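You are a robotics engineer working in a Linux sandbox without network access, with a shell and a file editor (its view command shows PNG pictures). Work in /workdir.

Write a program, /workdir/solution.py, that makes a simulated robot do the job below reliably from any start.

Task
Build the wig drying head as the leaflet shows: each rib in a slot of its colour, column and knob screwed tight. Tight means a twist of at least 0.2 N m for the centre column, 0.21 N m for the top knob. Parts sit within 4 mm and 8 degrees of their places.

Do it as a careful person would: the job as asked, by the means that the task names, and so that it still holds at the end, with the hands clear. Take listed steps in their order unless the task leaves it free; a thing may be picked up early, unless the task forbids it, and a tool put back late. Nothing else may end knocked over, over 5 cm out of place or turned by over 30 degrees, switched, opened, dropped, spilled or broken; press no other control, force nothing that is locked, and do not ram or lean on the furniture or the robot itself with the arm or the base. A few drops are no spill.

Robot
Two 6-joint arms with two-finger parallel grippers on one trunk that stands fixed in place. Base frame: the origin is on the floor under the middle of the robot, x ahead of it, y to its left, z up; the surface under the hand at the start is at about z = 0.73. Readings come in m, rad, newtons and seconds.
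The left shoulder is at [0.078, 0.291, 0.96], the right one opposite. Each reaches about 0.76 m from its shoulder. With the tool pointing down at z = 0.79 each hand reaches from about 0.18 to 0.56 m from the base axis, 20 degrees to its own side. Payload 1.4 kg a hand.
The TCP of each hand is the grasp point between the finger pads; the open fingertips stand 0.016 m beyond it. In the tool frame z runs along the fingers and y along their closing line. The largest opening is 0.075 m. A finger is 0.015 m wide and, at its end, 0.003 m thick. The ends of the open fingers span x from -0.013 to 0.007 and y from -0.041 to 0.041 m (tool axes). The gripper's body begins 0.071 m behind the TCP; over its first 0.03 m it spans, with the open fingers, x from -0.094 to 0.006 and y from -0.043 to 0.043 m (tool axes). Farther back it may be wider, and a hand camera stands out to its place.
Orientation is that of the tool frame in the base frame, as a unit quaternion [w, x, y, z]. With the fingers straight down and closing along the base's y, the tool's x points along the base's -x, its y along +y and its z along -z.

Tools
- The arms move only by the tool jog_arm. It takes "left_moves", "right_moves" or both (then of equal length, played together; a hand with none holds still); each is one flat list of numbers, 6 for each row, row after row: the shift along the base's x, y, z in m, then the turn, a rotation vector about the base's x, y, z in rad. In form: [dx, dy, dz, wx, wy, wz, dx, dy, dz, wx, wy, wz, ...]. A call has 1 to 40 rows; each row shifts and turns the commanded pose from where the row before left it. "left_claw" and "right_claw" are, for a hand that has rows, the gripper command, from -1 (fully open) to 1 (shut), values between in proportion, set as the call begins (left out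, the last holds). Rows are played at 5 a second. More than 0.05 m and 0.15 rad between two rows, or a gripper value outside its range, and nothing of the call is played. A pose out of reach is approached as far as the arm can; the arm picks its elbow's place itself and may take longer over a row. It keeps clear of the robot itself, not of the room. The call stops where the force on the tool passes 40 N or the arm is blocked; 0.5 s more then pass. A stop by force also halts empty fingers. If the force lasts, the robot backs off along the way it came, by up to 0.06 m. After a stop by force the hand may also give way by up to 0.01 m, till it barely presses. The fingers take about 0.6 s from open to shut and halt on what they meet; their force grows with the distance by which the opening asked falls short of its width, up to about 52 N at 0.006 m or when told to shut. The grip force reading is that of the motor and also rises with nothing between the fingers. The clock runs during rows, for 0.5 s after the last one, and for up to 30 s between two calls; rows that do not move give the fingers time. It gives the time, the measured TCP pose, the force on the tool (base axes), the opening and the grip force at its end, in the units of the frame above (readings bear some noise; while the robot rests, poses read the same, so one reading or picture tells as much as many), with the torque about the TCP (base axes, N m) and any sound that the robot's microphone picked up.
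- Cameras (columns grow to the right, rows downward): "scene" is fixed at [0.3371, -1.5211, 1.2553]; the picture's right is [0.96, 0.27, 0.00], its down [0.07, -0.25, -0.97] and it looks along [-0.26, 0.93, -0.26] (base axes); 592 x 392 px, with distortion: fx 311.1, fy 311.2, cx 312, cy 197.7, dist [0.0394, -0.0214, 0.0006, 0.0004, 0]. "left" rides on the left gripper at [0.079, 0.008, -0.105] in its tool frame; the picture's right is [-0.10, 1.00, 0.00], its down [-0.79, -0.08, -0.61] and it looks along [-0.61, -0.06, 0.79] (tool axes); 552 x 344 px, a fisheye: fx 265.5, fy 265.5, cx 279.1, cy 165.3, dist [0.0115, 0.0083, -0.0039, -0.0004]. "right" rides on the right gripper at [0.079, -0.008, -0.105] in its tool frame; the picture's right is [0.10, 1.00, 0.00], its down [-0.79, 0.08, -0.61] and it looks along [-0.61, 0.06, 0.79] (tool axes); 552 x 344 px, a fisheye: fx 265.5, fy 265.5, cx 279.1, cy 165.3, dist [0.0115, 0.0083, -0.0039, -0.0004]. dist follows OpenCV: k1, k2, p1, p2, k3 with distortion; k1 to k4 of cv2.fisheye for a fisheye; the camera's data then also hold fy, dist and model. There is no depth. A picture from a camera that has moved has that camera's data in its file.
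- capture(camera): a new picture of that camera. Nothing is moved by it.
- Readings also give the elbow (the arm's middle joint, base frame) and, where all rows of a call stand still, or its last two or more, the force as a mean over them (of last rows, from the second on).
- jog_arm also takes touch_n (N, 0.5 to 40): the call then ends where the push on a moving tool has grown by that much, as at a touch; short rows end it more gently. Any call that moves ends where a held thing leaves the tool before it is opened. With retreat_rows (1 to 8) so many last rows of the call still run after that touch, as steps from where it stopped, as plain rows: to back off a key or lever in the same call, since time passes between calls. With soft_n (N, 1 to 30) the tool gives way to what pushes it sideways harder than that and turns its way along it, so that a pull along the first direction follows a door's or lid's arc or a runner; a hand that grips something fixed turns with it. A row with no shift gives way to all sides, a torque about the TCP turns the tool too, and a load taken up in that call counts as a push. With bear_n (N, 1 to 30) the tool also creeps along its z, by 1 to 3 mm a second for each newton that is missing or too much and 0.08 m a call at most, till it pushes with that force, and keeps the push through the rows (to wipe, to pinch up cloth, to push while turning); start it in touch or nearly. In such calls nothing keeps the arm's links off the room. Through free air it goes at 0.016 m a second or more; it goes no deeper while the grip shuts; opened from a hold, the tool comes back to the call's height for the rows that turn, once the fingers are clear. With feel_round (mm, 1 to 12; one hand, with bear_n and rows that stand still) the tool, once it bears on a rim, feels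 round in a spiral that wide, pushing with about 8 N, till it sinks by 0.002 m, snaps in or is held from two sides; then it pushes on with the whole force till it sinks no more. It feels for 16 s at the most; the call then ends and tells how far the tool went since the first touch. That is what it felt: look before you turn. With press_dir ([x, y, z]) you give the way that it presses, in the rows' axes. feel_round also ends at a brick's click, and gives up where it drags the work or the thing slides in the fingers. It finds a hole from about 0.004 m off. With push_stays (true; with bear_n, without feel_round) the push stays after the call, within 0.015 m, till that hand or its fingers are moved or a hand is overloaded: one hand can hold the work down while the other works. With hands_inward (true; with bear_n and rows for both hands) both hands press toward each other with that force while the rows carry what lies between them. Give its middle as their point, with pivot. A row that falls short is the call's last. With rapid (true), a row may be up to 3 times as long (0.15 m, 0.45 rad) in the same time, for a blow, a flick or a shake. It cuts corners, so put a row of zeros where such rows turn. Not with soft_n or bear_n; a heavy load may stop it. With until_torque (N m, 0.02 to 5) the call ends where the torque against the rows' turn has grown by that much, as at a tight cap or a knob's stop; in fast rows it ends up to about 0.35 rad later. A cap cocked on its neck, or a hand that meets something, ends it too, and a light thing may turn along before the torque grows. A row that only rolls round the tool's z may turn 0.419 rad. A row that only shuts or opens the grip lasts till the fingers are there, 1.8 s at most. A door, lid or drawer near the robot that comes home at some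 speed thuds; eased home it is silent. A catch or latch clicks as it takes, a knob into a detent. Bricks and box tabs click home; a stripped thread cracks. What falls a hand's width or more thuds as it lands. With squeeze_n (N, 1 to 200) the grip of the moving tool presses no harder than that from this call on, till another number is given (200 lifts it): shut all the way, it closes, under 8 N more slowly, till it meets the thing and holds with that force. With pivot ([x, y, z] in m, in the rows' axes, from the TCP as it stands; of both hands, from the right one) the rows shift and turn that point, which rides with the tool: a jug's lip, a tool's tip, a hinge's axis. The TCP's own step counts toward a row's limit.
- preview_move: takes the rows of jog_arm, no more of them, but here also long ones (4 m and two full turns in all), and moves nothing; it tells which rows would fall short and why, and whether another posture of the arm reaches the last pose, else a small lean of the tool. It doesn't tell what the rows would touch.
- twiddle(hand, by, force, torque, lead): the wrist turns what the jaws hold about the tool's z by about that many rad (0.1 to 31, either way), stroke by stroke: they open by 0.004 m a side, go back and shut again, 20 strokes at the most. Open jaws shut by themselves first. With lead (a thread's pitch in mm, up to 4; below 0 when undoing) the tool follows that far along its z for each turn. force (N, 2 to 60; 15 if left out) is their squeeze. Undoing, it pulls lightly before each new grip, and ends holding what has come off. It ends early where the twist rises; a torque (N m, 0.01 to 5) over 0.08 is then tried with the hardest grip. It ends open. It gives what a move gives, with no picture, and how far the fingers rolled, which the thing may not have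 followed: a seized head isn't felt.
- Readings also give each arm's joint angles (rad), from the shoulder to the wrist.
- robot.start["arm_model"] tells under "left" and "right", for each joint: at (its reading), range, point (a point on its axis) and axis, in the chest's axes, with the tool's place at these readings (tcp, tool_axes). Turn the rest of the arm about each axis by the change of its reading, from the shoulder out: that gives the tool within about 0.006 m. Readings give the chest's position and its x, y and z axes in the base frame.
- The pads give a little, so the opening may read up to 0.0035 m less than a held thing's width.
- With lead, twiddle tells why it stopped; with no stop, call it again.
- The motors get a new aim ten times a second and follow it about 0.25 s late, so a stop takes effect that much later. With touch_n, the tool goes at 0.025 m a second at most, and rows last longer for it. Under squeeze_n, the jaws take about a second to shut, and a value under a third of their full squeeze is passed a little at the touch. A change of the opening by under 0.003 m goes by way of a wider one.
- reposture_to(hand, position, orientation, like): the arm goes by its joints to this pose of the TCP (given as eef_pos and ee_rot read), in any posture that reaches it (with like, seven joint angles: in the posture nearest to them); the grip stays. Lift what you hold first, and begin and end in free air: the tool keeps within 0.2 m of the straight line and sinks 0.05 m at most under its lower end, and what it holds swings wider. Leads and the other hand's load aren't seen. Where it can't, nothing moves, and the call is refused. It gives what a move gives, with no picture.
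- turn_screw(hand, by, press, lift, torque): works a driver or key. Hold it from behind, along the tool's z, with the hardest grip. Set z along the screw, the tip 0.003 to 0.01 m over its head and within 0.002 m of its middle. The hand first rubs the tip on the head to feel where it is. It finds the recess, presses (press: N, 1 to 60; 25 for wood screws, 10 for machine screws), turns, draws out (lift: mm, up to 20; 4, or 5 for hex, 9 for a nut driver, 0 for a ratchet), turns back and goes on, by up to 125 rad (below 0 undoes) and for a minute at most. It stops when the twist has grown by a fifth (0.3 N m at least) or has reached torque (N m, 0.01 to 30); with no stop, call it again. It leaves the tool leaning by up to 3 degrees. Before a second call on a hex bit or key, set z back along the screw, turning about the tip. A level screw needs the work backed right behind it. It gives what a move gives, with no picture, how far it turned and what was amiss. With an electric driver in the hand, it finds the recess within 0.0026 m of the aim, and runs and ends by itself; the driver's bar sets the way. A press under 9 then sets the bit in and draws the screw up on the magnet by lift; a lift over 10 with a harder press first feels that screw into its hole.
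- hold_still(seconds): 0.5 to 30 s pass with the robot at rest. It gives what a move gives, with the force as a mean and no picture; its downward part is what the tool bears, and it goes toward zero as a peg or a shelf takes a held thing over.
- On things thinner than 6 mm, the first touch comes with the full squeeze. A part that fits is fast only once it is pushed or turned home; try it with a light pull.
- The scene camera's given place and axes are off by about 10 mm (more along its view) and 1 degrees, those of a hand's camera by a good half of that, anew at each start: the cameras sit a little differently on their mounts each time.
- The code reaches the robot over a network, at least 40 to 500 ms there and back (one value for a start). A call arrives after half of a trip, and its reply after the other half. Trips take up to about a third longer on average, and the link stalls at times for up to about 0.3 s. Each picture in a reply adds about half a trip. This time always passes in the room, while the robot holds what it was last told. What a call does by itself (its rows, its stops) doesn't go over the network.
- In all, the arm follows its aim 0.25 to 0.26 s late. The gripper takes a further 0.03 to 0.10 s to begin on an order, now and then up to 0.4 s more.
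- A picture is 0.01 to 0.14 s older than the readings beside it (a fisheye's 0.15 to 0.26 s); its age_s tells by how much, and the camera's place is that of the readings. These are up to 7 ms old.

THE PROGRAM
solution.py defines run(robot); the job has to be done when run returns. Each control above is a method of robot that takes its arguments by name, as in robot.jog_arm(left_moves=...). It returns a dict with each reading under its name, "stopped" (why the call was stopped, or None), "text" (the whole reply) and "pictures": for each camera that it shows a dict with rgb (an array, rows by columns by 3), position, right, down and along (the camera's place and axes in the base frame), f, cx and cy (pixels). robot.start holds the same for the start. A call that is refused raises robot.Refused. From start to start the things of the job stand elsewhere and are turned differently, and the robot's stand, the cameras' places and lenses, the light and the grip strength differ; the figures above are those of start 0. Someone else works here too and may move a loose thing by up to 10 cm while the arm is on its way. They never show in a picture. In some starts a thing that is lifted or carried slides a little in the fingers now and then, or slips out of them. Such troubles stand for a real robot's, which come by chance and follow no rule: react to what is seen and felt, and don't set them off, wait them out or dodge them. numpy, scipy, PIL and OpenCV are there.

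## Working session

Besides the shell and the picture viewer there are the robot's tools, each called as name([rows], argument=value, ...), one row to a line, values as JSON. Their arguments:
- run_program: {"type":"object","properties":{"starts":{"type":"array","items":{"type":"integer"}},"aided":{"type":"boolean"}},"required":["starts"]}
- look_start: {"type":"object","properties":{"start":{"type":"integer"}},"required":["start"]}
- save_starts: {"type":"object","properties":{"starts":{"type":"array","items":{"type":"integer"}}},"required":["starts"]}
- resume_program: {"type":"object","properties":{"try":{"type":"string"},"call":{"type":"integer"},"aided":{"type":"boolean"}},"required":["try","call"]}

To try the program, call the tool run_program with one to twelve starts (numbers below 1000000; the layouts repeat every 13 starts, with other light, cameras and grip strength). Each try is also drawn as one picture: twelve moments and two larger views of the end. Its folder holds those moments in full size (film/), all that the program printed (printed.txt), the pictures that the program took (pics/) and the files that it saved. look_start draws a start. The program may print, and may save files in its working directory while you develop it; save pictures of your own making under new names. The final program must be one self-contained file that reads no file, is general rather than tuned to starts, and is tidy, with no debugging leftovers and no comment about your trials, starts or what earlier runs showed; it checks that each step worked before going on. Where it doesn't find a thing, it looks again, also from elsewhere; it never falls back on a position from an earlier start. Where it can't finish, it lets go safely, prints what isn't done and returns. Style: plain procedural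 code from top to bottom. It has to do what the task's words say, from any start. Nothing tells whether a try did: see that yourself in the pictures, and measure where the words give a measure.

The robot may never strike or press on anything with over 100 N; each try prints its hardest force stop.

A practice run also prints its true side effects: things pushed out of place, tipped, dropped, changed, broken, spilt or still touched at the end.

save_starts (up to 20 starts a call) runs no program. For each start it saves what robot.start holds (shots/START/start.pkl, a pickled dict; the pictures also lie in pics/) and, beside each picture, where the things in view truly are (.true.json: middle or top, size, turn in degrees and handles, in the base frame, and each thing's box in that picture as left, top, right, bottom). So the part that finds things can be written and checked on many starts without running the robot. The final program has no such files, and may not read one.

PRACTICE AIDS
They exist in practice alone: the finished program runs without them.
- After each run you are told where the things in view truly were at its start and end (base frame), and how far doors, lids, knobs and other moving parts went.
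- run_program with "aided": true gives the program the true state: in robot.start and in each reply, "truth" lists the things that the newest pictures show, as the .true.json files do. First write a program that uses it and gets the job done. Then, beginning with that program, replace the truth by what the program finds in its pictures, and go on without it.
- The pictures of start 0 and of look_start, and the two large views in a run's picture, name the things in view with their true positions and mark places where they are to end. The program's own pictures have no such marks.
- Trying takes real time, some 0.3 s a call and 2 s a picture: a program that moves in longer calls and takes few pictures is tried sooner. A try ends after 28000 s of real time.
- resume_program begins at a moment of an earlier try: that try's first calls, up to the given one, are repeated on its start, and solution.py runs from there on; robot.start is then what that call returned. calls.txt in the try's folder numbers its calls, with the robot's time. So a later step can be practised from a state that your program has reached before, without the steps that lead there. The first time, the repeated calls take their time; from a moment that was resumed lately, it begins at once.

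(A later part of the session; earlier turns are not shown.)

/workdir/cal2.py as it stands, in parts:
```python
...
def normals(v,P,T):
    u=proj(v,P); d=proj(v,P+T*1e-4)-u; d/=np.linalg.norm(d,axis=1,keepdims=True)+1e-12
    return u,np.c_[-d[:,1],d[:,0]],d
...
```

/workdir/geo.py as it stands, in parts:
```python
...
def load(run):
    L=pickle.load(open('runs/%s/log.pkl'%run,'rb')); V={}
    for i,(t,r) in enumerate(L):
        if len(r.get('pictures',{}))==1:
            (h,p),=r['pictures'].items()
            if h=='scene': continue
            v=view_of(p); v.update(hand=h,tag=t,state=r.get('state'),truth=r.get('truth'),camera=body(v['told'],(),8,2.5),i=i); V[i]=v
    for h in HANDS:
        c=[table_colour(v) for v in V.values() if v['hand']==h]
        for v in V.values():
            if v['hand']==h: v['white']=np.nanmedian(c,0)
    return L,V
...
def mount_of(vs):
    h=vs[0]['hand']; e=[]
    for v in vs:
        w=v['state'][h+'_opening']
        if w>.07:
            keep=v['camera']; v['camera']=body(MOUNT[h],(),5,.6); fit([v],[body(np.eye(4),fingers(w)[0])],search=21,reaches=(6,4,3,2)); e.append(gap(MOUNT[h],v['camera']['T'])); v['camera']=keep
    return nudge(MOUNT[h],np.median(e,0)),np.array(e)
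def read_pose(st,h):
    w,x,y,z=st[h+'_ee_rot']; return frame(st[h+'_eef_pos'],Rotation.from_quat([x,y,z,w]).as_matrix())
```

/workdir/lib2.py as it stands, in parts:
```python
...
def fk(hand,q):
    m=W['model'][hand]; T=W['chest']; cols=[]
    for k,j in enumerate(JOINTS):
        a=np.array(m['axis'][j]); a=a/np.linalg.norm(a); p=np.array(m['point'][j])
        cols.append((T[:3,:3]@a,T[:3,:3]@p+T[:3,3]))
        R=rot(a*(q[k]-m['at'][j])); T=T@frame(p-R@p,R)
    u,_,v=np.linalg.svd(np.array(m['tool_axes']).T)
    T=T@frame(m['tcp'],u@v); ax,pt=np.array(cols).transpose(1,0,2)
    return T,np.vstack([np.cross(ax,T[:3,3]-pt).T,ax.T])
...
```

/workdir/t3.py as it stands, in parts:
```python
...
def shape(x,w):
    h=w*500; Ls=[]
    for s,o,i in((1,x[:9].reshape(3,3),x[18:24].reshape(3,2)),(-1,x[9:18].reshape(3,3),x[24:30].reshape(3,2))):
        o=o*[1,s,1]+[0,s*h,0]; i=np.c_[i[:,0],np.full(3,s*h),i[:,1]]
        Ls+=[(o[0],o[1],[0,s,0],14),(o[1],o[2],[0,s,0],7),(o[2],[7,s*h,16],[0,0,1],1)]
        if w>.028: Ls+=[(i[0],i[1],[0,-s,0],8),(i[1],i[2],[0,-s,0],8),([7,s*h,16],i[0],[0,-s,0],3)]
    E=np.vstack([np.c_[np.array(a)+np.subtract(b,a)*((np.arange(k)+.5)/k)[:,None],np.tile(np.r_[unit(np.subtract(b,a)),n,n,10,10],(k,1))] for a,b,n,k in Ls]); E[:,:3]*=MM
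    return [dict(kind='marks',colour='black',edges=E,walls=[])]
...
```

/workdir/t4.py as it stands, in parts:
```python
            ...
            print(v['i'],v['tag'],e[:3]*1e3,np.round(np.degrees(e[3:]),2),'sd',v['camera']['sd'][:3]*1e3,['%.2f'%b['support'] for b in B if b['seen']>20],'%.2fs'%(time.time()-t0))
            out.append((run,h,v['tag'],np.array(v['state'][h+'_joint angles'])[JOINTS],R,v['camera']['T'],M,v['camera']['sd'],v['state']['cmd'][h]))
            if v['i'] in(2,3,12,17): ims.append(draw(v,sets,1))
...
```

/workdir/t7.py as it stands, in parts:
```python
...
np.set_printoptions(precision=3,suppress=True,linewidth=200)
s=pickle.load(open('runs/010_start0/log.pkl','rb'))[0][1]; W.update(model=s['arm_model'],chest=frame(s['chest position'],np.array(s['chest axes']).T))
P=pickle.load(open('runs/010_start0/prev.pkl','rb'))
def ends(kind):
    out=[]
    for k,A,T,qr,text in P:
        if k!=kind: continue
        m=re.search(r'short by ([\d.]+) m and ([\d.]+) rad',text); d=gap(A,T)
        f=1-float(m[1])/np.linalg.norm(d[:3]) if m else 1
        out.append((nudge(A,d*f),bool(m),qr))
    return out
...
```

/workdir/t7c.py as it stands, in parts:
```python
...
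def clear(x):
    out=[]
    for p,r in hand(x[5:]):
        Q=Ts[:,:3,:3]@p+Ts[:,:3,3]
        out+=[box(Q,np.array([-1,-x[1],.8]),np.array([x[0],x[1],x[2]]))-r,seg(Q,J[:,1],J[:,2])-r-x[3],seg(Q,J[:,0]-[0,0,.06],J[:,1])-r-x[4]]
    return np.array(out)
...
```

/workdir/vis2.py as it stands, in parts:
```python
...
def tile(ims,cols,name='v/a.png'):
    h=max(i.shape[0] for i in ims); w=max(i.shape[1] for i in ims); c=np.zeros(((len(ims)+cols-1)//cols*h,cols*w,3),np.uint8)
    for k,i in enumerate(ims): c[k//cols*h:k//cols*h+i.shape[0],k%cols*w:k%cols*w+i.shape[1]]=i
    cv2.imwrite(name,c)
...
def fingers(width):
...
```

View /workdir/v/a.png

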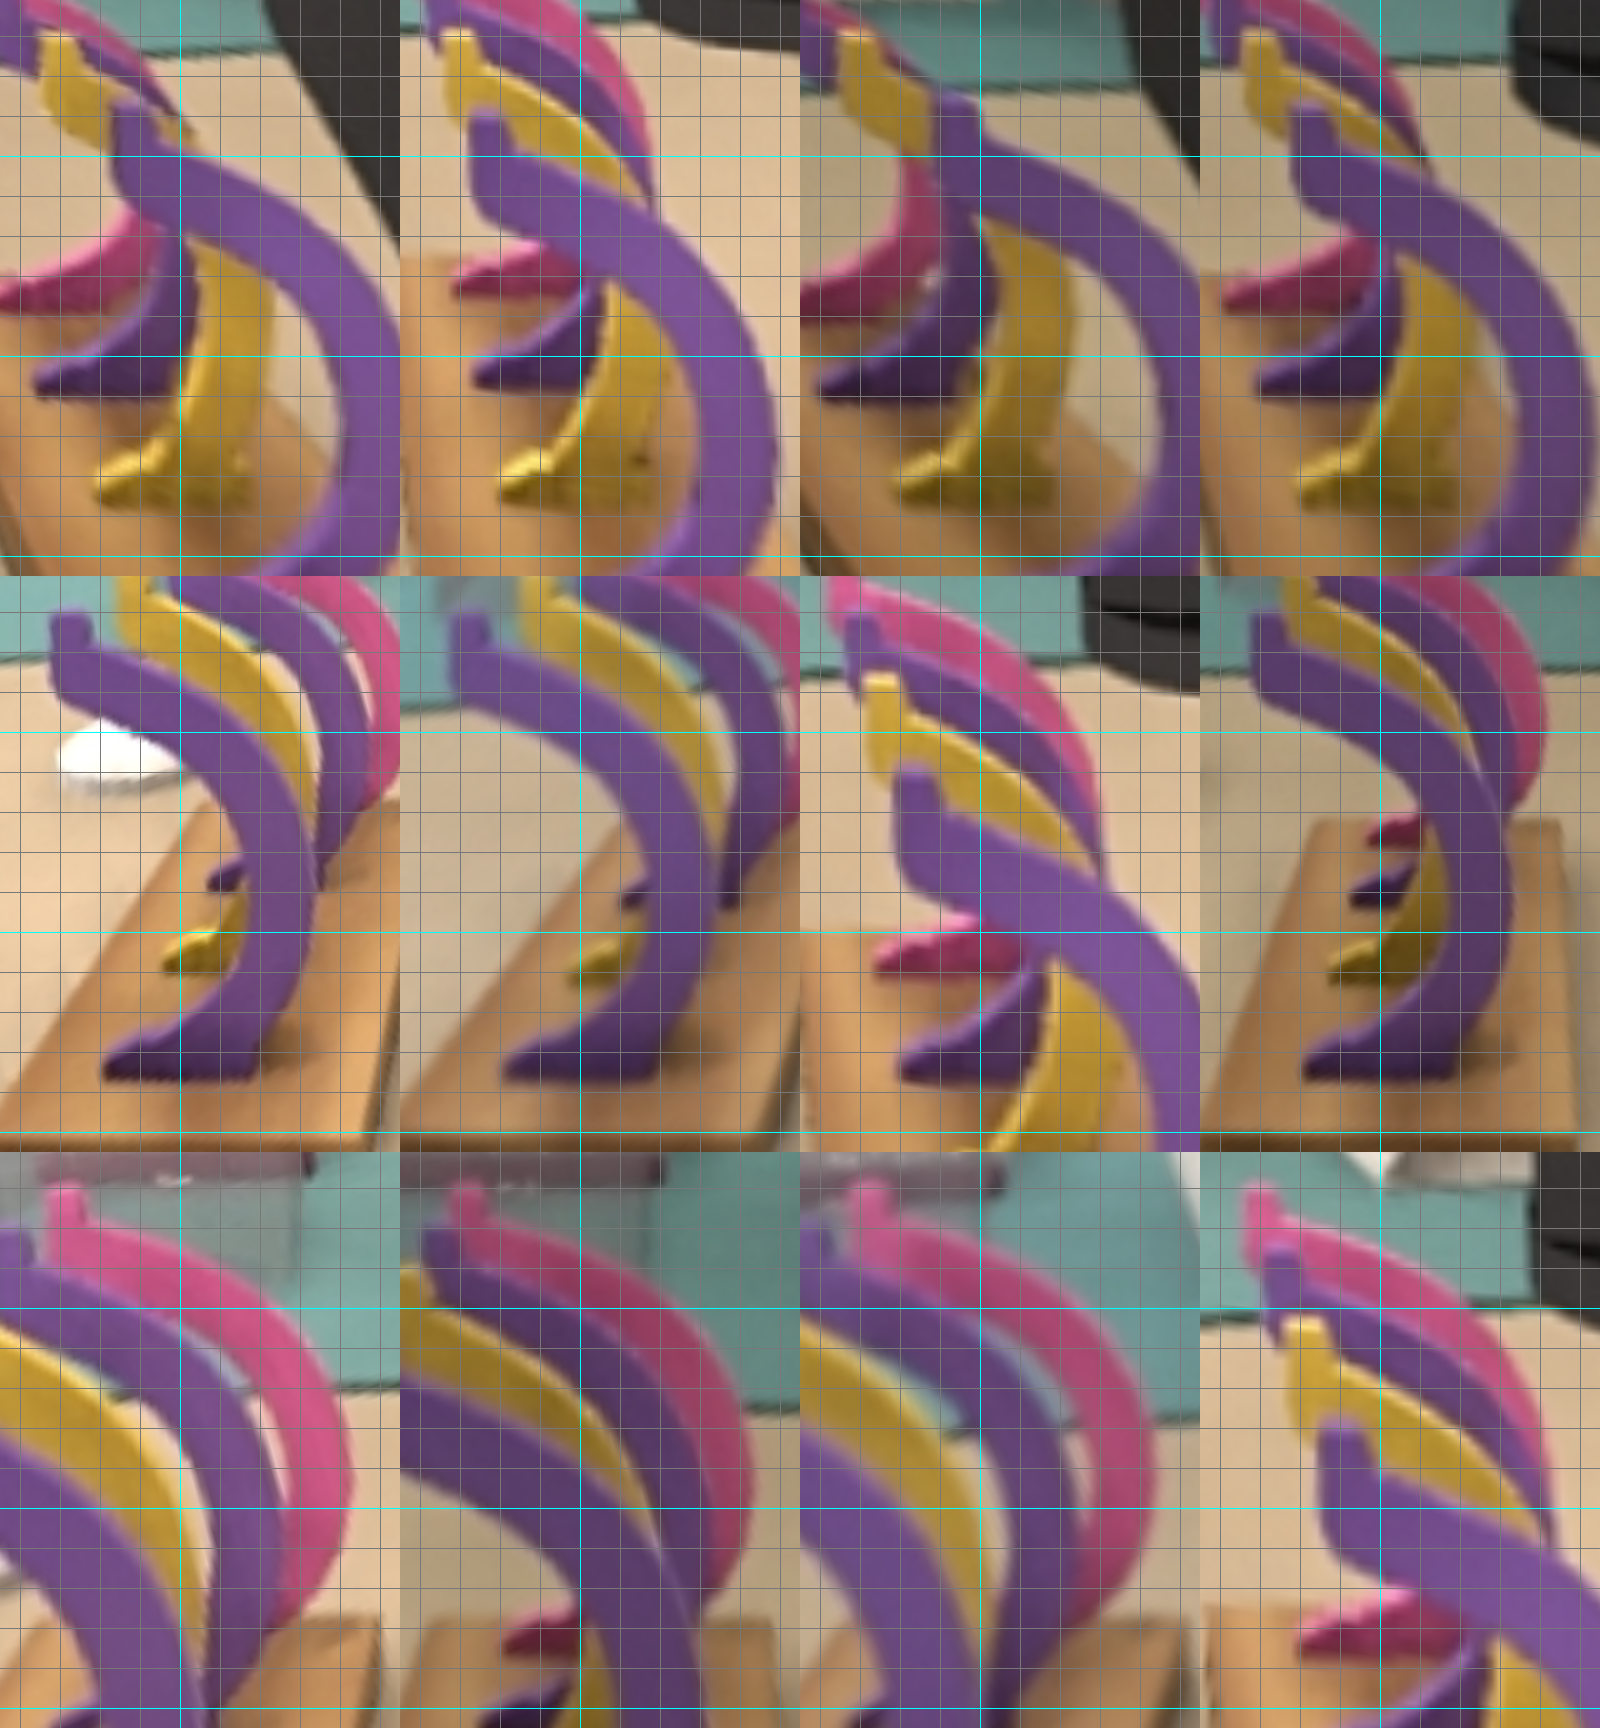

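```bash
mkdir -p /workdir/src && cd /workdir/src && cat > a_base.py <<'E'
"""Builds the wig drying head: dish, sleeve, hub, column, eight ribs, crown and knob.

Every hand-camera picture is matched against outline models of the parts and the fingers. One
Kalman filter keeps the poses of the parts, the way they sit in the fingers and the errors of
the arms and camera mounts. Moves are planned in joint space around all that the filter knows.
"""
import cv2
import numpy as np
from numpy.linalg import inv, norm
from scipy.spatial import ConvexHull
from scipy.spatial.transform import Rotation

MM = 1e-3
HANDS = ("left", "right")
OTHER = {"left": "right", "right": "left"}
UP = np.array([0., 0., 1.])
TABLE = 0.73
OPEN = 0.075

S = {}  # the state of the run; wake() fills it


# ---------------------------------------------------------------- poses

def unit(v):
    return v / (norm(v, axis=-1, keepdims=True) + 1e-12)


def rot(v):
    return Rotation.from_rotvec(np.array(v, float)).as_matrix()


def frame(p=(0, 0, 0), R=np.eye(3)):
    T = np.eye(4)
    T[:3, :3], T[:3, 3] = R, p
    return T


def level(x=0, y=0, z=0, yaw=0):
    """A level frame, turned by yaw degrees."""
    return frame([x, y, z], rot(UP * np.radians(yaw)))


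def yaw_of(T):
    return np.degrees(np.arctan2(T[1, 0], T[0, 0]))


def pointing(p, heading, pitch):
    """A tool pose: fingers down, then pitched up by so many degrees toward the heading."""
    return level(*p, heading) @ frame(R=rot([0, -np.radians(pitch), 0]) @ np.diag([-1., 1, -1]))


def put(T, P):
    """Points P under one pose or under a stack of poses."""
    if T.ndim == 2:
        return np.asarray(P) @ T[:3, :3].T + T[:3, 3]
    return np.asarray(P) @ T[:, :3, :3].transpose(0, 2, 1) + T[:, None, :3, 3]


def shifted(T, step):
    T = T.copy()
    T[..., :3, 3] += step
    return T


def turned(T, turn, about):
    R = rot(turn)
    return frame(about - R @ about, R) @ T


def gap(A, B):
    """Shift and rotation vector, in base axes, that lead from pose A to pose B."""
    R = B[..., :3, :3] @ np.swapaxes(A[..., :3, :3], -1, -2)
    return np.concatenate([B[..., :3, 3] - A[..., :3, 3], Rotation.from_matrix(R).as_rotvec()], -1)


def nearest_rotation(M):
    u, _, v = np.linalg.svd(M)
    return u @ v


# ---------------------------------------------------------------- shapes (sizes in mm)
# A shape is a list of pieces. A piece may have edges to be matched in pictures (point, direction,
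# normals and widths of the two faces that meet there) and a solid that hides things and is avoided.

def line(a, b, n1, n2, w1=.01, w2=.01):
    a, b = np.array(a, float), np.array(b, float)
    n = max(1, round(norm(b - a) / .003))
    return np.c_[a + (b - a) * ((np.arange(n) + .5) / n)[:, None],
                 np.tile(np.r_[unit(b - a), n1, n2, w1, w2], (n, 1))]


def marks(colour, lines):
    """Lines that always show: (from, to, direction that leads away from the colour)."""
    edges = [line(np.multiply(a, MM), np.multiply(b, MM), n, n) for a, b, n in lines]
    return dict(colour=colour, edges=np.vstack(edges), walls=[])


def hull(points):
    P = np.array(points) * MM
    return dict(planes=np.unique(ConvexHull(P).equations.round(6), axis=0), corners=P)


def solid(colour, profile, half=None, mute=()):
    """A counter-clockwise (x, z) profile, spun round z or, with half, drawn out along y.

    Corners (spun) or sides (drawn out) listed in mute are not looked for in pictures."""
    o = np.array(profile, float)
    low = o.min(0) - 40
    grid = np.ones((np.ptp(o, axis=0) * 4 + 321).astype(int)[::-1], np.uint8)
    cv2.fillPoly(grid, [np.round((o - low) * 4).astype(np.int32)], 0)
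    if half is None:
        ring = np.arange(16) * np.pi / 8
        piece = hull([(x * np.cos(a), x * np.sin(a), z) for x, z in o for a in ring])
        piece["planes"][:, 3] -= .02 * o[:, 0].max() * MM
    else:
        piece = hull([(x, y, z) for x, z in o for y in (-half, half)])
    o = o * MM
    side = np.roll(o, -1, 0) - o
    length, out = norm(side, axis=1), unit(side)[:, ::-1] * [1, -1]
    edges, walls = [], []
    for i in set(range(len(o))) - set(mute):
        corner = out[i - 1, 0] * out[i, 1] - out[i - 1, 1] * out[i, 0]
        if half is None:
            n = int(np.clip(o[i, 0] * 2500, 16, 110))
            c, s = np.cos(np.arange(n) * 2 * np.pi / n), np.sin(np.arange(n) * 2 * np.pi / n)
            p, n1, n2 = (np.c_[v[0] * c, v[0] * s, np.full(n, v[1])] for v in (o[i], out[i - 1], out[i]))
            if o[i, 0] > 0 and corner > .05:
                edges.append(np.c_[p, -s, c, 0 * c, n1, n2, np.tile(length[[i - 1, i]], (n, 1))])
            if out[i, 0] > .95:
                walls.append((o[i], o[i] + side[i]))
        else:
            p, step, n1, n2 = (np.array([v[0], 0, v[1]]) for v in (o[i], side[i], out[i - 1], out[i]))
            y = np.array([0, half * MM, 0])
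            edges += [line(p + s * y, p + step + s * y, n2, [0, s, 0], 2 * half * MM) for s in (-1, 1)]
            if corner > .7:
                edges.append(line(p - y, p + y, n1, n2, length[i - 1], length[i]))
    piece.update(colour=colour, edges=np.vstack(edges), walls=walls, half=half, low=low * MM,
                 grid=cv2.distanceTransform(grid, cv2.DIST_L2, 5) * MM / 4)
    return piece


def distance(piece, P):
    """How far points, given in the piece's own axes, lie outside its solid."""
    across = np.hypot(P[..., 0], P[..., 1]) if piece["half"] is None else P[..., 0]
    at = (np.stack([across, P[..., 2]], -1) - piece["low"]) * 4 / MM
    cell = np.clip(at, 0, np.array(piece["grid"].shape[::-1]) - 1)
    i = (cell + .5).astype(int)
    d = piece["grid"][i[..., 1], i[..., 0]] + norm(at - cell, axis=-1) * MM / 4
    if piece["half"] is None:
        return d
    return np.hypot(d, np.maximum(np.abs(P[..., 1]) - piece["half"] * MM, 0))


def stud(base, top):
    return solid("any", [(0, base), (4, base), (4, top - 1.2), (3, top), (0, top)], mute=(1, 3))


SLOT_COLOURS = ["yellow", "purple", "pink", "purple"] * 2  # every 45 degrees from the hub's x
BULGE = {"yellow": -10, "purple": 0, "pink": 10}
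RIB_PROFILE = np.array([  # x, z and the share of the bulge that adds to x
    (-13, 0, 0), (13, 0, 0), (13, 12, 0), (18, 12, 0), (18, 20, .1), (24, 29, .55), (30, 43, .85),
    (33, 59, 1), (32, 73, 1), (27, 88, .95), (18, 101, .85), (5, 111, .7), (-10, 117.5, .4),
    (-23, 121, 0), (-24, 129, 0), (-33, 129, 0), (-33, 113, 0), (-29, 107, 0), (-11, 101, .35),
    (2, 93, .65), (12, 81, .9), (17, 65, 1), (16, 50, .9), (11, 36, .7), (0, 26, .4),
    (-8, 21, 0), (-19, 17, 0), (-19, 12, 0), (-13, 12, 0)])


def make_shapes():
    hub = [solid("white", [(0, 0), (71, 0), (71, 12), (17.8, 12), (17.8, 25.7), (0, 25.7)], mute=(1,))]
    for k, colour in enumerate(SLOT_COLOURS):
        R = level(yaw=45 * k)[:3, :3]
        strips = [l for s in (-1, 1) for l in (((38, 9 * s, 12), (62, 9 * s, 12), (0, s, 0)),
                                               ((38, 4 * s, 12), (38, 9 * s, 12), (-1, 0, 0)),
                                               ((62, 4 * s, 12), (62, 9 * s, 12), (1, 0, 0)))]
        hub.append(marks(colour, [[R @ v for v in l] for l in strips]))
    shapes = {
        "foot": [solid("black", [(0, 0), (71.9, 0), (71.9, 9.7), (56, 13), (0, 13)], mute=(3,)),
                 solid("any", [(-4.5, 13), (4.5, 13), (4.5, 98.3), (-4.5, 98.3)], 7, mute=(0,)),
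                 stud(98, 112)],
        "dish": [solid("teal", [(8.8, 0), (70, 0), (79.7, 16), (77.5, 16), (68, 3), (16.5, 3), (16.5, 17.7),
                                (8.8, 17.7)], mute=(0, 3, 5))],
        "sleeve": [solid("white", [(8.8, 0), (16, 0), (16, 40), (8.8, 40)], mute=(0,))],
        "hub": hub,
        "column": [solid("black", [(0, 0), (12.35, 0), (12.35, 103.8), (0, 103.8)]), stud(104, 122)],
        "crown": [solid("white", [(4.4, 7), (31, 7), (31, 0), (33.8, 0), (33.8, 7.6), (29, 12.8), (4.4, 12.8)],
                        mute=(0, 2))],
        "knob": [solid("teal", [(0, 0), (15, 0), (15, 18), (0, 18)])],
        "holder": [solid("wood", [(-45, 0), (45, 0), (45, 17.7), (-45, 17.7)], 89.8)]}
    for colour, bulge in BULGE.items():
        profile = RIB_PROFILE[:, :2] + np.outer(RIB_PROFILE[:, 2], [bulge, 0])
        shapes[colour] = [solid(colour, profile, 2.5)]
    return shapes


def gripper_shape(opening):
    """Finger edges as the hand's own camera sees them, then the solids of the gripper."""
    lines = []
    solids = [hull([(x, y, z) for x in (-94, 10) for y in (-48, 48) for z in (-160, -72)])]
    for s, outer in ((1, [(6.9, 24.2, -46.1), (8.7, 6.2, -9.2), (9.6, 1.6, 13.3)]),
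                     (-1, [(9.8, 19.3, -45), (8.9, 6.6, -12.4), (8.7, 1.9, 15.2)])):
        def side(points):
            return np.array(points, float) * [1, s, 1] + [0, s * opening / MM / 2, 0]
        o, i = side(outer + [(7, 0, 16)]), side([(-3.6, 0, 16), (-19, 0, -2.7), (-38, 0, -33)])
        lines += [(o[0], o[1], [0, s, 0]), (o[1], o[2], [0, s, 0]), (o[2], o[3], [0, 0, 1])]
        if opening > .04:
            lines += [(i[0], i[1], [0, -s, 0]), (i[1], i[2], [0, -s, 0])]
        waist = [(9.5, 0, -12), (9.5, 8, -12), (-26, 0, -12), (-20, 8, -12)]
        solids += [hull(side(waist + [(x, y, 16.5) for x in (-4.5, 9.5) for y in (0, 2.5)])),
                   hull(side(waist + [(9, 0, -72), (9, 27, -45), (9, 28, -72), (-64, 0, -72), (-45, 20, -45),
                                      (-64, 20, -72)])),
                   hull(side([(x, y, z) for x in (-64, 9) for y in (-25 if s > 0 else 0, 28) for z in (-85, -65)]))]
    return [marks("black", lines)], solids


# ---------------------------------------------------------------- arms

JOINTS = [0, 1, 3, 4, 5, 6]  # the readings that belong to real joints
SLACK = np.array([5, 13, 12, 9, 7, 7]) * 1e-3  # rad by which friction holds a joint back
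SPRING = np.array([80, 80, 80, 20, 10, 10])  # N m a rad


def chain(hand, Q):
    """For rows of joint angles: the tool poses, and the place and direction of each joint's axis."""
    arm = S["arm"][hand]
    T = np.tile(arm["chest"], (len(Q), 1, 1))
    points, axes = [], []
    for k, (axis, point) in enumerate(zip(arm["axes"], arm["points"])):
        points.append(T[:, :3, :3] @ point + T[:, :3, 3])
        axes.append(T[:, :3, :3] @ axis)
        angle = (Q[:, k] - arm["zero"][k])[:, None, None]
        T = T @ (np.eye(4) + np.sin(angle) * arm["screws"][k] + (1 - np.cos(angle)) * arm["squares"][k])
    return T @ arm["flange"], np.stack(points, 1), np.stack(axes, 1)


def jacobian(T, points, axes):
    return np.concatenate([np.cross(axes, T[:, None, :3, 3] - points), axes], 2).transpose(0, 2, 1)


def tool_poses(hand, Q):
    """Where the tool truly is when the joints read Q."""
    return chain(hand, np.atleast_2d(Q) + S["arm"][hand]["bias"])[0] @ S["tool"][hand]["place"]


def joints_for(hand, poses):
    """Readings that bring the tool to true poses, and the room (rad) left to the joints' ends."""
    arm = S["arm"][hand]
    goal = np.reshape(poses, (-1, 4, 4)) @ inv(S["tool"][hand]["place"])
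    wrist = put(goal, [[-.043, 0, -.18]])[:, 0] - arm["base"]
    bearing = np.arctan2(wrist[:, 1], wrist[:, 0])
    back = goal[:, :3, 0] - goal[:, :3, 2]
    roll = np.arctan2(-back[:, 1], -back[:, 0]) - bearing
    Q = np.tile([0, .4, 1.8, .6, 1.57, 0], (len(goal), 1))
    Q[:, 0], Q[:, 5] = -bearing, np.clip((roll + np.pi) % (2 * np.pi) - np.pi, -2, 2)
    weight = np.array([1, 1, 1, .25, .25, .25])
    error = np.ones(len(goal))
    for _ in range(30):
        busy = error > 2e-5
        if not busy.any():
            break
        T, points, axes = chain(hand, Q[busy])
        miss = gap(T, goal[busy]) * weight
        J = jacobian(T, points, axes) * weight[:, None]
        step = (J.transpose(0, 2, 1) @ np.linalg.solve(J @ J.transpose(0, 2, 1) + 5e-5 * np.eye(6), miss[..., None]))[..., 0]
        step /= np.maximum(1, np.abs(step).max(1, keepdims=True) / .4)
        Q[busy] = np.clip(Q[busy] + step, arm["low"] - .1, arm["high"] + .1)
        error[busy] = norm(miss, axis=1)
    Q -= arm["bias"]
    room = np.minimum(Q - arm["low"], arm["high"] - Q)
    room[:, 2] = np.minimum(room[:, 2], Q[:, 2] - .5)  # an arm near full stretch has no room either
    return Q, np.where(error < 2e-4, room.min(1), -1)


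# ---------------------------------------------------------------- the filter
# A node has a place in its parent's axes and six numbers of the filter's state: a shift and a turn
# in its own axes. The root of each hand is its arm, whose six numbers are errors of the readings.

def doubt(node, shift, turn, add=False):
    """Sets, or adds to, how unsure a node's place is (mm and degrees, in its own axes)."""
    at = node["at"]
    if not add:
        S["P"][at, :] = S["P"][:, at] = 0
    S["P"][at, at] += np.diag(np.r_[np.ones(3) * shift * MM, np.radians(np.ones(3) * turn)] ** 2)


def new_node(parent, place, shift=0, turn=0, **more):
    n = len(S["P"])
    S["P"], S["x"] = np.pad(S["P"], (0, 6)), np.zeros(n + 6)
    node = dict(parent=parent, place=place, at=slice(n, n + 6), **more)
    S["nodes"].append(node)
    doubt(node, shift, turn)
    return node


def attach(node, parent, place, shift, turn):
    node.update(parent=parent, place=place)
    doubt(node, shift, turn)


def pose_and_twist(node):
    """A node's pose, and how the state moves it (velocity at the origin, then rate of turn)."""
    x = S["x"][node["at"]]
    if "bias" in node:
        T, points, axes = (v[0] for v in chain(node["hand"], (node["q"] + node["bias"] + x)[None]))
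        twist = np.zeros((6, len(S["x"])))
        twist[:, node["at"]] = np.c_[np.cross(points, axes), axes].T
        return T, twist
    T, twist = pose_and_twist(node["parent"]) if node["parent"] else (np.eye(4), np.zeros((6, len(S["x"]))))
    T = T @ node["place"] @ frame(x[:3], rot(x[3:]))
    R = T[:3, :3]
    twist[:, node["at"]] = np.block([[R, np.cross(T[:3, 3], R.T).T], [0 * R, R]])
    return T, twist


def pose(node):
    return pose_and_twist(node)[0]


def rides_on(node, carrier):
    return node is carrier or (node["parent"] is not None and rides_on(node["parent"], carrier))


def commit(P):
    """Takes the state's present correction over into the nodes."""
    for node in S["nodes"]:
        x = S["x"][node["at"]]
        if "bias" in node:
            node["bias"] = node["bias"] + x
        else:
            node["place"] = node["place"] @ frame(x[:3], rot(x[3:]))
    S["P"], S["x"] = (P + P.T) / 2, 0 * S["x"]


def wake(robot):
    start = robot.start
    S.clear()
    S.update(robot=robot, reply=start, shapes=make_shapes(), P=np.zeros((0, 0)), nodes=[], things=[],
             arm={}, tool={}, grip={}, camera={}, table_colour={}, held=dict.fromkeys(HANDS),
             dice=np.random.default_rng(0))
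    S["table"] = new_node(None, level(z=TABLE), [0, 0, 1], 0)
    chest = frame(start["chest position"], nearest_rotation(np.array(start["chest axes"]).T))
    for hand in HANDS:
        model = start["arm_model"][hand]
        axes, points, limits = (np.array(model[key])[JOINTS] for key in ("axis", "point", "range"))
        screws = np.zeros((6, 4, 4))
        screws[:, :3, :3] = np.cross(np.eye(3), unit(axes)[:, None])
        screws[:, :3, 3] = np.cross(points, unit(axes))
        q = np.array(start[hand + "_joint angles"])[JOINTS]
        arm = S["arm"][hand] = new_node(
            None, None, hand=hand, chest=chest, axes=unit(axes), points=points, screws=screws,
            squares=screws @ screws, zero=np.array(model["at"])[JOINTS], low=limits[:, 0], high=limits[:, 1],
            flange=frame(model["tcp"], nearest_rotation(np.array(model["tool_axes"]).T)),
            base=put(chest, points[0]), bias=np.zeros(6), q=q, aim=q, opening=start[hand + "_opening"])
        J = jacobian(*chain(hand, q[None]))[0, :3]
        S["P"][arm["at"], arm["at"]] = inv(np.eye(6) / .035 ** 2 + J.T @ J / .008 ** 2)
        tool = S["tool"][hand] = new_node(arm, np.eye(4), 3, [1, 1, 1.5], name="fingers")
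        S["grip"][hand] = new_node(tool, np.eye(4))
        w, x, y, z = start[hand + "_ee_rot"]
        told = frame(start[hand + "_eef_pos"], Rotation.from_quat([x, y, z, w]).as_matrix())
        picture = start["pictures"][hand]
        eye = frame(picture["position"], nearest_rotation(np.array([picture[k] for k in ("right", "down", "along")]).T))
        S["camera"][hand] = new_node(tool, inv(told) @ eye, 5, .5)

E
cat > b_vision.py <<'E'

# ---------------------------------------------------------------- pictures

# log(red / green) and log(blue / green) against the table's colour, and their spread
CHROMA = {"teal": (-.85, .2, .4), "purple": (.22, .68, .24), "pink": (.62, .53, .24), "yellow": (.1, -.7, .3),
          "wood": (.18, -.19, .12), "white": (-.05, .15, .13), "black": (-.07, .19, .2)}


def view_of(hand, picture):
    soft = cv2.GaussianBlur((picture["rgb"].astype(np.float32) / 255) ** 2.2, (0, 0), .6)
    view = dict(hand=hand, light=soft, f=np.array([picture["f"], picture["fy"]]), k=picture["dist"],
                centre=np.array([picture["cx"], picture["cy"]]), size=np.array(soft.shape[1::-1]),
                eye=pose(S["camera"][hand]))
    if hand not in S["table_colour"]:
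        spots = np.array([(x, y, TABLE) for x in np.arange(.3, .62, .01) for y in np.arange(-.15, .3, .01)])
        spots = spots[shows(view, spots, obstacles_to_sight())]
        S["table_colour"][hand] = np.median(sample(soft, project(view, spots)), 0) ** (1 / 2.2) + .01
    view["tint"] = np.log((soft ** (1 / 2.2) + .01) / S["table_colour"][hand])
    return view


def bend(view, angle):
    return np.polyval(list(view["k"][::-1]) + [1], angle * angle)


def project(view, P):
    X = (P - view["eye"][:3, 3]) @ view["eye"][:3, :3]
    r = np.hypot(X[..., 0], X[..., 1]) + 1e-12
    angle = np.arctan2(r, X[..., 2])
    return X[..., :2] * (angle * bend(view, np.minimum(angle, 1.3)) / r)[..., None] * view["f"] + view["centre"]


def in_picture(view, uv):
    return ((uv > 3) & (uv < view["size"] - 4)).all(-1) & (norm((uv - view["centre"]) / view["f"], axis=-1) < 1.08)


def sample(image, uv):
    m = uv.reshape(len(uv), -1, 2).astype(np.float32)
    values = cv2.remap(image, m[..., 0], m[..., 1], cv2.INTER_LINEAR, borderMode=cv2.BORDER_REPLICATE)
    return values.reshape(uv.shape[:-1] + image.shape[2:])


def likeness(view, colour):
    """How much each pixel looks like the colour, from 0 to 1."""
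    if colour not in view:
        tint = view["tint"]
        bright = np.exp(tint.mean(2))
        if colour == "any":
            like = np.ones_like(bright)
        else:
            red, blue, spread = CHROMA[colour]
            off = np.hypot(tint[..., 0] - tint[..., 1] - red, tint[..., 2] - tint[..., 1] - blue)
            lit = {"black": (.75 - bright) / .25, "white": (bright - .42) / .12}.get(colour, (bright - .08) / .12)
            like = np.exp(-(off / (1.5 * spread)) ** 4) * np.clip(lit, 0, 1)
        view[colour] = like.astype(np.float32)
    return view[colour]


TRUNK = hull([(x, y, z) for x in (-60, 165) for y in (-430, 430) for z in (795, 850)])


def obstacles_to_sight(things=None):
    solids = [(np.eye(4), TRUNK)]
    for hand in HANDS:
        solids += [(pose(S["tool"][hand]), p) for p in gripper_shape(S["arm"][hand]["opening"])[1]]
    for thing in S["things"] if things is None else things:
        solids += [(pose(thing), p) for p in thing["shape"] if "planes" in p]
    return solids


def shows(view, P, solids):
    """Which points lie in the picture with nothing in front of them."""
    eye = view["eye"][:3, 3]
    seen = in_picture(view, project(view, P))
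    for T, piece in solids:
        k = np.flatnonzero(seen)
        back = inv(T)
        Q, e, planes = put(back, P[k]), put(back, eye), piece["planes"]
        a, b = Q @ planes[:, :3].T + planes[:, 3], planes[:, :3] @ e + planes[:, 3]
        t = a / np.where(a == b, 1e-12, a - b)
        enter = np.maximum(np.where(b <= a, t, 0).max(1, initial=0), .002 / norm(e - Q, axis=1))
        leave = np.where(b > a, t, 1).min(1, initial=1)
        hit = enter < leave
        if hit.any() and "grid" in piece:
            steps = int(((leave - enter) * norm(e - Q, axis=1))[hit].max() / .002) + 2
            along = np.linspace(enter[hit], leave[hit], steps, axis=1)[..., None]
            hit[hit] = (distance(piece, Q[hit, None] + along * (e - Q[hit, None])) <= 0).any(1)
        seen[k[hit]] = False
    return seen


def outline(view, node, shape, solids):
    """The points of a shape's edges that the view should show, with their normals in the picture."""
    T = pose(node)
    eye = put(inv(T), view["eye"][:3, 3])
    rows, colours = [], []
    for piece in (p for p in shape if "edges" in p):
        edges = [piece["edges"]]
        for a, b in piece["walls"]:
            for s in (-1, 1):
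                t = np.arctan2(eye[1], eye[0]) + s * np.arccos(min(1, a[0] / np.hypot(*eye[:2])))
                n = np.array([np.cos(t), np.sin(t), 0])
                edges.append(line(n * a[0] + UP * a[1], n * b[0] + UP * b[1], n, n))
        rows += edges
        colours += [piece["colour"]] * sum(map(len, edges))
    E = np.vstack(rows)
    P, n1, n2 = E[:, :3], E[:, 6:9], E[:, 9:12]
    far = norm(eye - P, axis=1)
    facing = np.c_[(n1 * (eye - P)).sum(1), (n2 * (eye - P)).sum(1)] / far[:, None]
    face_px = np.where(facing > 0, facing * E[:, 12:] / far[:, None] * view["f"][0], 99).min(1)
    plain = (n1 == n2).all(1)
    crease = (facing > 0).all(1) & ~plain
    weight = np.select([plain, crease, (facing > 0).any(1)], [1, .5 * (face_px > 3), np.where(face_px > 2.5, 1, .4)])
    uv = project(view, put(T, P))
    along = project(view, put(T, P + E[:, 3:6] * MM)) - uv
    outside = put(T, P + unit(n1 + n2) * .6 * MM)
    normal = unit(along)[:, ::-1] * [1, -1]
    normal *= np.sign(((project(view, outside) - uv) * normal).sum(1))[:, None]
    keep = (weight > 0) & (norm(along, axis=1) * far > .25 * MM * view["f"][0])
    weight = weight * np.minimum(1, norm(along, axis=1) * 1.5)  # points that crowd together count less
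    keep[keep] = shows(view, outside[keep], solids)
    return dict(node=node, P=P[keep], normal=normal[keep], weight=weight[keep], colour=np.array(colours)[keep],
                rim=(~crease & (np.array(colours) != "any"))[keep])


def own_colour(view, edge, uv):
    """The likeness of pixels uv (one row for each edge point) to the colour of that point."""
    like = np.zeros(uv.shape[:-1])
    for colour in set(edge["colour"]):
        k = edge["colour"] == colour
        like[k] = sample(likeness(view, colour), uv[k])
    return like


def match_roughly(view, edge, reach):
    """Aims an outline at the shift in the picture at which its colours fill it best."""
    steps = np.arange(-reach, reach + .1, 1.5)
    shifts = np.stack(np.meshgrid(steps, steps), -1).reshape(-1, 2)
    uv = project(view, put(pose(edge["node"]), edge["P"]))
    k = np.flatnonzero(edge["rim"])[::1 + edge["rim"].sum() // 120]
    score = np.zeros(len(shifts))
    for depth in (1.5, 4) if len(k) else ():
        for sign in (-1, 1):
            at = (uv + sign * depth * edge["normal"])[k, None] + shifts
            score -= sign * own_colour(view, dict(colour=edge["colour"][k]), at).mean(0) / 2
    score *= 1 - .2 * (shifts ** 2).sum(1) / reach ** 2
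    edge["hit"], edge["good"] = uv + shifts[np.argmax(score)], np.full(len(uv), max(score.max(), 0) ** 2)


def match(view, edge, reach):
    """Aims each point of an outline at the best step in colour along its normal."""
    uv, n = project(view, put(pose(edge["node"]), edge["P"])), edge["normal"]
    steps = np.arange(-reach - 1.5, reach + 1.6, .5)
    at = uv[:, None] + steps[:, None] * n[:, None]
    light = sum(sample(view["light"], at + k * n[:, None, ::-1] * [.7, -.7]) for k in (-1, 0, 1)) / 3
    jump = norm(light[:, 4:] - light[:, :-4], axis=-1)
    peak = (jump[:, 1:-1] >= jump[:, :-2]) & (jump[:, 1:-1] > jump[:, 2:])
    a, b = light[:, 5:-1], light[:, 1:-5]
    contrast = (norm(a - b, axis=-1) / ((a + b).mean(-1) + .006)) ** 2
    good = peak * contrast / (contrast + .058) * (.1 + .9 * own_colour(view, edge, at[:, 3:-3] - 1.8 * n[:, None]))
    i, k = np.arange(len(uv)), np.argmax(good * np.exp(-.5 * (steps[3:-3] / reach) ** 2), 1)
    before, top, after = jump[i, k], jump[i, k + 1], jump[i, k + 2]
    fine = .25 * (before - after) / np.minimum(before - 2 * top + after, -1e-6) * peak[i, k]
    edge["hit"], edge["good"] = uv + (steps[3:-3][k] + fine)[:, None] * n, good[i, k]


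def sensitivity(view, edge):
    """An outline's pixels, and how the filter's state moves them along their normals."""
    T, twist = pose_and_twist(edge["node"])
    P = put(T, edge["P"])
    uv = project(view, P)
    slope = ((project(view, P[:, None] + np.eye(3) * 1e-5) - uv[:, None]) * edge["normal"][:, None]).sum(2) / 1e-5
    return uv, np.c_[slope, np.cross(P, slope)], twist - pose_and_twist(S["camera"][view["hand"]])[1]


def solve(view, edges, spread):
    """One robust Gauss-Newton step of the filter's correction; gives the covariance after it."""
    H, g = np.zeros_like(S["P"]), np.zeros_like(S["x"])
    for edge in edges:
        uv, J, twist = sensitivity(view, edge)
        miss = edge["miss"] = ((uv - edge["hit"]) * edge["normal"]).sum(1)
        w = edge["weight"] * edge["good"] / (1 + (miss / spread) ** 2) ** 2 / spread ** 2
        w /= 1 + edge["weight"].sum() / 60  # errors of the model are shared by neighbouring points
        H += twist.T @ (J.T @ (J * w[:, None])) @ twist
        g += twist.T @ (J.T @ (w * miss))
    P = np.linalg.solve(np.eye(len(g)) + S["P"] @ H, S["P"])
    S["x"] = P @ (H @ S["x"] - g)
    view["eye"] = pose(S["camera"][view["hand"]])
    return P


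def fit(view, nodes):
    """Fits the nodes' outlines to the view, leaving the correction uncommitted."""
    hand = view["hand"]
    S["x"] = 0 * S["x"]
    view["eye"] = pose(S["camera"][hand])

    def outlines():
        solids = obstacles_to_sight()
        load = [(pose(t), p) for t in S["things"] if t is S["held"][hand] for p in t["shape"] if "planes" in p]
        found = [outline(view, n, n["shape"], solids) if "shape" in n else
                 outline(view, n, gripper_shape(S["arm"][hand]["opening"])[0], load) for n in nodes]
        return [e for e in found if e["weight"].sum() > 6]

    edges, rough, P = outlines(), [], S["P"]
    for edge in edges:
        _, J, twist = sensitivity(view, edge)
        unsure = np.sqrt(((J @ (twist @ P @ twist.T)) * J).sum(1).mean())
        if unsure > 1.8:
            match_roughly(view, edge, min(3.5 * unsure, 36))
            rough.append(edge)
    for spread in (30, 10, 4) if rough else ():
        solve(view, rough, spread)
    for reach in (6, 4, 2.5, 2):
        if reach == 2.5 or (reach == 6 and rough):
            edges = outlines()
        for edge in edges:
            match(view, edge, reach)
        for _ in range(2):
            P = solve(view, edges, max(.6, .4 * reach - .3))
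    for edge in edges:
        rim = edge["weight"] * edge["rim"] + 1e-9
        edge["support"] = np.average(np.minimum(edge["good"] * 2, 1) * (np.abs(edge["miss"]) < 1), weights=rim)
    return edges, P


def believe(view, nodes=None):
    """Corrects the filter by a view. Notes in each thing how well the view bore it out (None: not shown)."""
    nodes = [S["tool"][view["hand"]]] + S["things"] if nodes is None else nodes
    for node in nodes:
        node["support"] = None
    for _ in range(3):
        edges, P = fit(view, nodes)
        for edge in edges:
            edge["node"].update(support=edge["support"], shown=edge["weight"].sum())
        nodes = [e["node"] for e in edges if e["support"] > .3]
        if len(nodes) == len(edges):
            commit(P)
            break
    S["x"] = 0 * S["x"]
    view["eye"] = pose(S["camera"][view["hand"]])
    return edges


def look(hand):
    view = view_of(hand, S["robot"].capture(camera=hand)["pictures"][hand])
    for thing in S["things"]:
        if thing["parent"] is S["table"]:
            doubt(thing, [.15, .15, 0], [0, 0, .1], add=True)
    believe(view)
    return view


def spot(view, name, centre, radius):
    """Places on the table where the view shows something of a part's colour and size, best first."""
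    piece = S["shapes"][name][0]
    like = cv2.GaussianBlur(likeness(view, piece["colour"]), (0, 0), 1)
    steps = np.arange(-radius, radius, .004)
    places = np.array([(centre[0] + x, centre[1] + y, TABLE) for x in steps for y in steps if np.hypot(x, y) < radius])
    middle = places + UP * piece["corners"][:, 2].mean()
    uv = project(view, middle)
    places = places[in_picture(view, uv) & (sample(cv2.dilate(like, np.ones((15, 15))), uv[None])[0] > .6)]
    if not len(places):
        return []
    pixels = np.stack(np.meshgrid(*[np.arange(0, n, 4.) for n in view["size"]]), -1)
    free = shows(view, view["eye"][:3, 3] + .19 * rays(view, pixels.reshape(-1, 2)), obstacles_to_sight([]))
    free = cv2.erode(free.reshape(pixels.shape[:2]).astype(np.float32), np.ones((3, 3)))
    ways = np.array([(np.cos(a), np.sin(a)) for a in np.arange(16) * np.pi / 8])
    corners = piece["corners"][ConvexHull(piece["corners"]).vertices]
    places, found = places[::1 + len(places) // 4000], []
    for yaw in range(0, 180, 10) if piece["half"] else [0]:
        uv = project(view, places[:, None] + put(level(yaw=yaw), corners))
        rim = np.take_along_axis(uv, np.argmax(uv @ ways.T, 1)[..., None], 1)
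        rim = np.concatenate([rim, (rim + np.roll(rim, 1, 1)) / 2], 1)
        middle = uv.mean(1, keepdims=True)
        inner = np.concatenate([middle + (rim - middle) * share for share in (.45, .85)], 1)
        outer = rim + (rim - middle) * .1 + unit(rim - middle) * 4
        (a, seen), (b, _) = [((sample(like, at) * sample(free, at / 4)).sum(1) / (sample(free, at / 4).sum(1) + 1),
                              sample(free, at / 4).mean(1)) for at in (inner, outer)]
        found += zip((a - b) * np.minimum(1, seen / .7), places, [yaw] * len(places))
    best = []
    for score, place, yaw in sorted(found, key=lambda f: -f[0]):
        if score < .3 or len(best) == 3:
            break
        if all(norm(place - T[:3, 3]) > .05 for T in best):
            best.append(level(*place, yaw))
    return best


def rays(view, uv):
    m = (uv - view["centre"]) / view["f"]
    angle = bent = norm(m, axis=-1) + 1e-12
    for _ in range(6):
        angle = bent / bend(view, angle)
    return np.c_[m * (np.sin(angle) / bent)[:, None], np.cos(angle)] @ view["eye"][:3, :3].T

E
```

```text
(no output)
```

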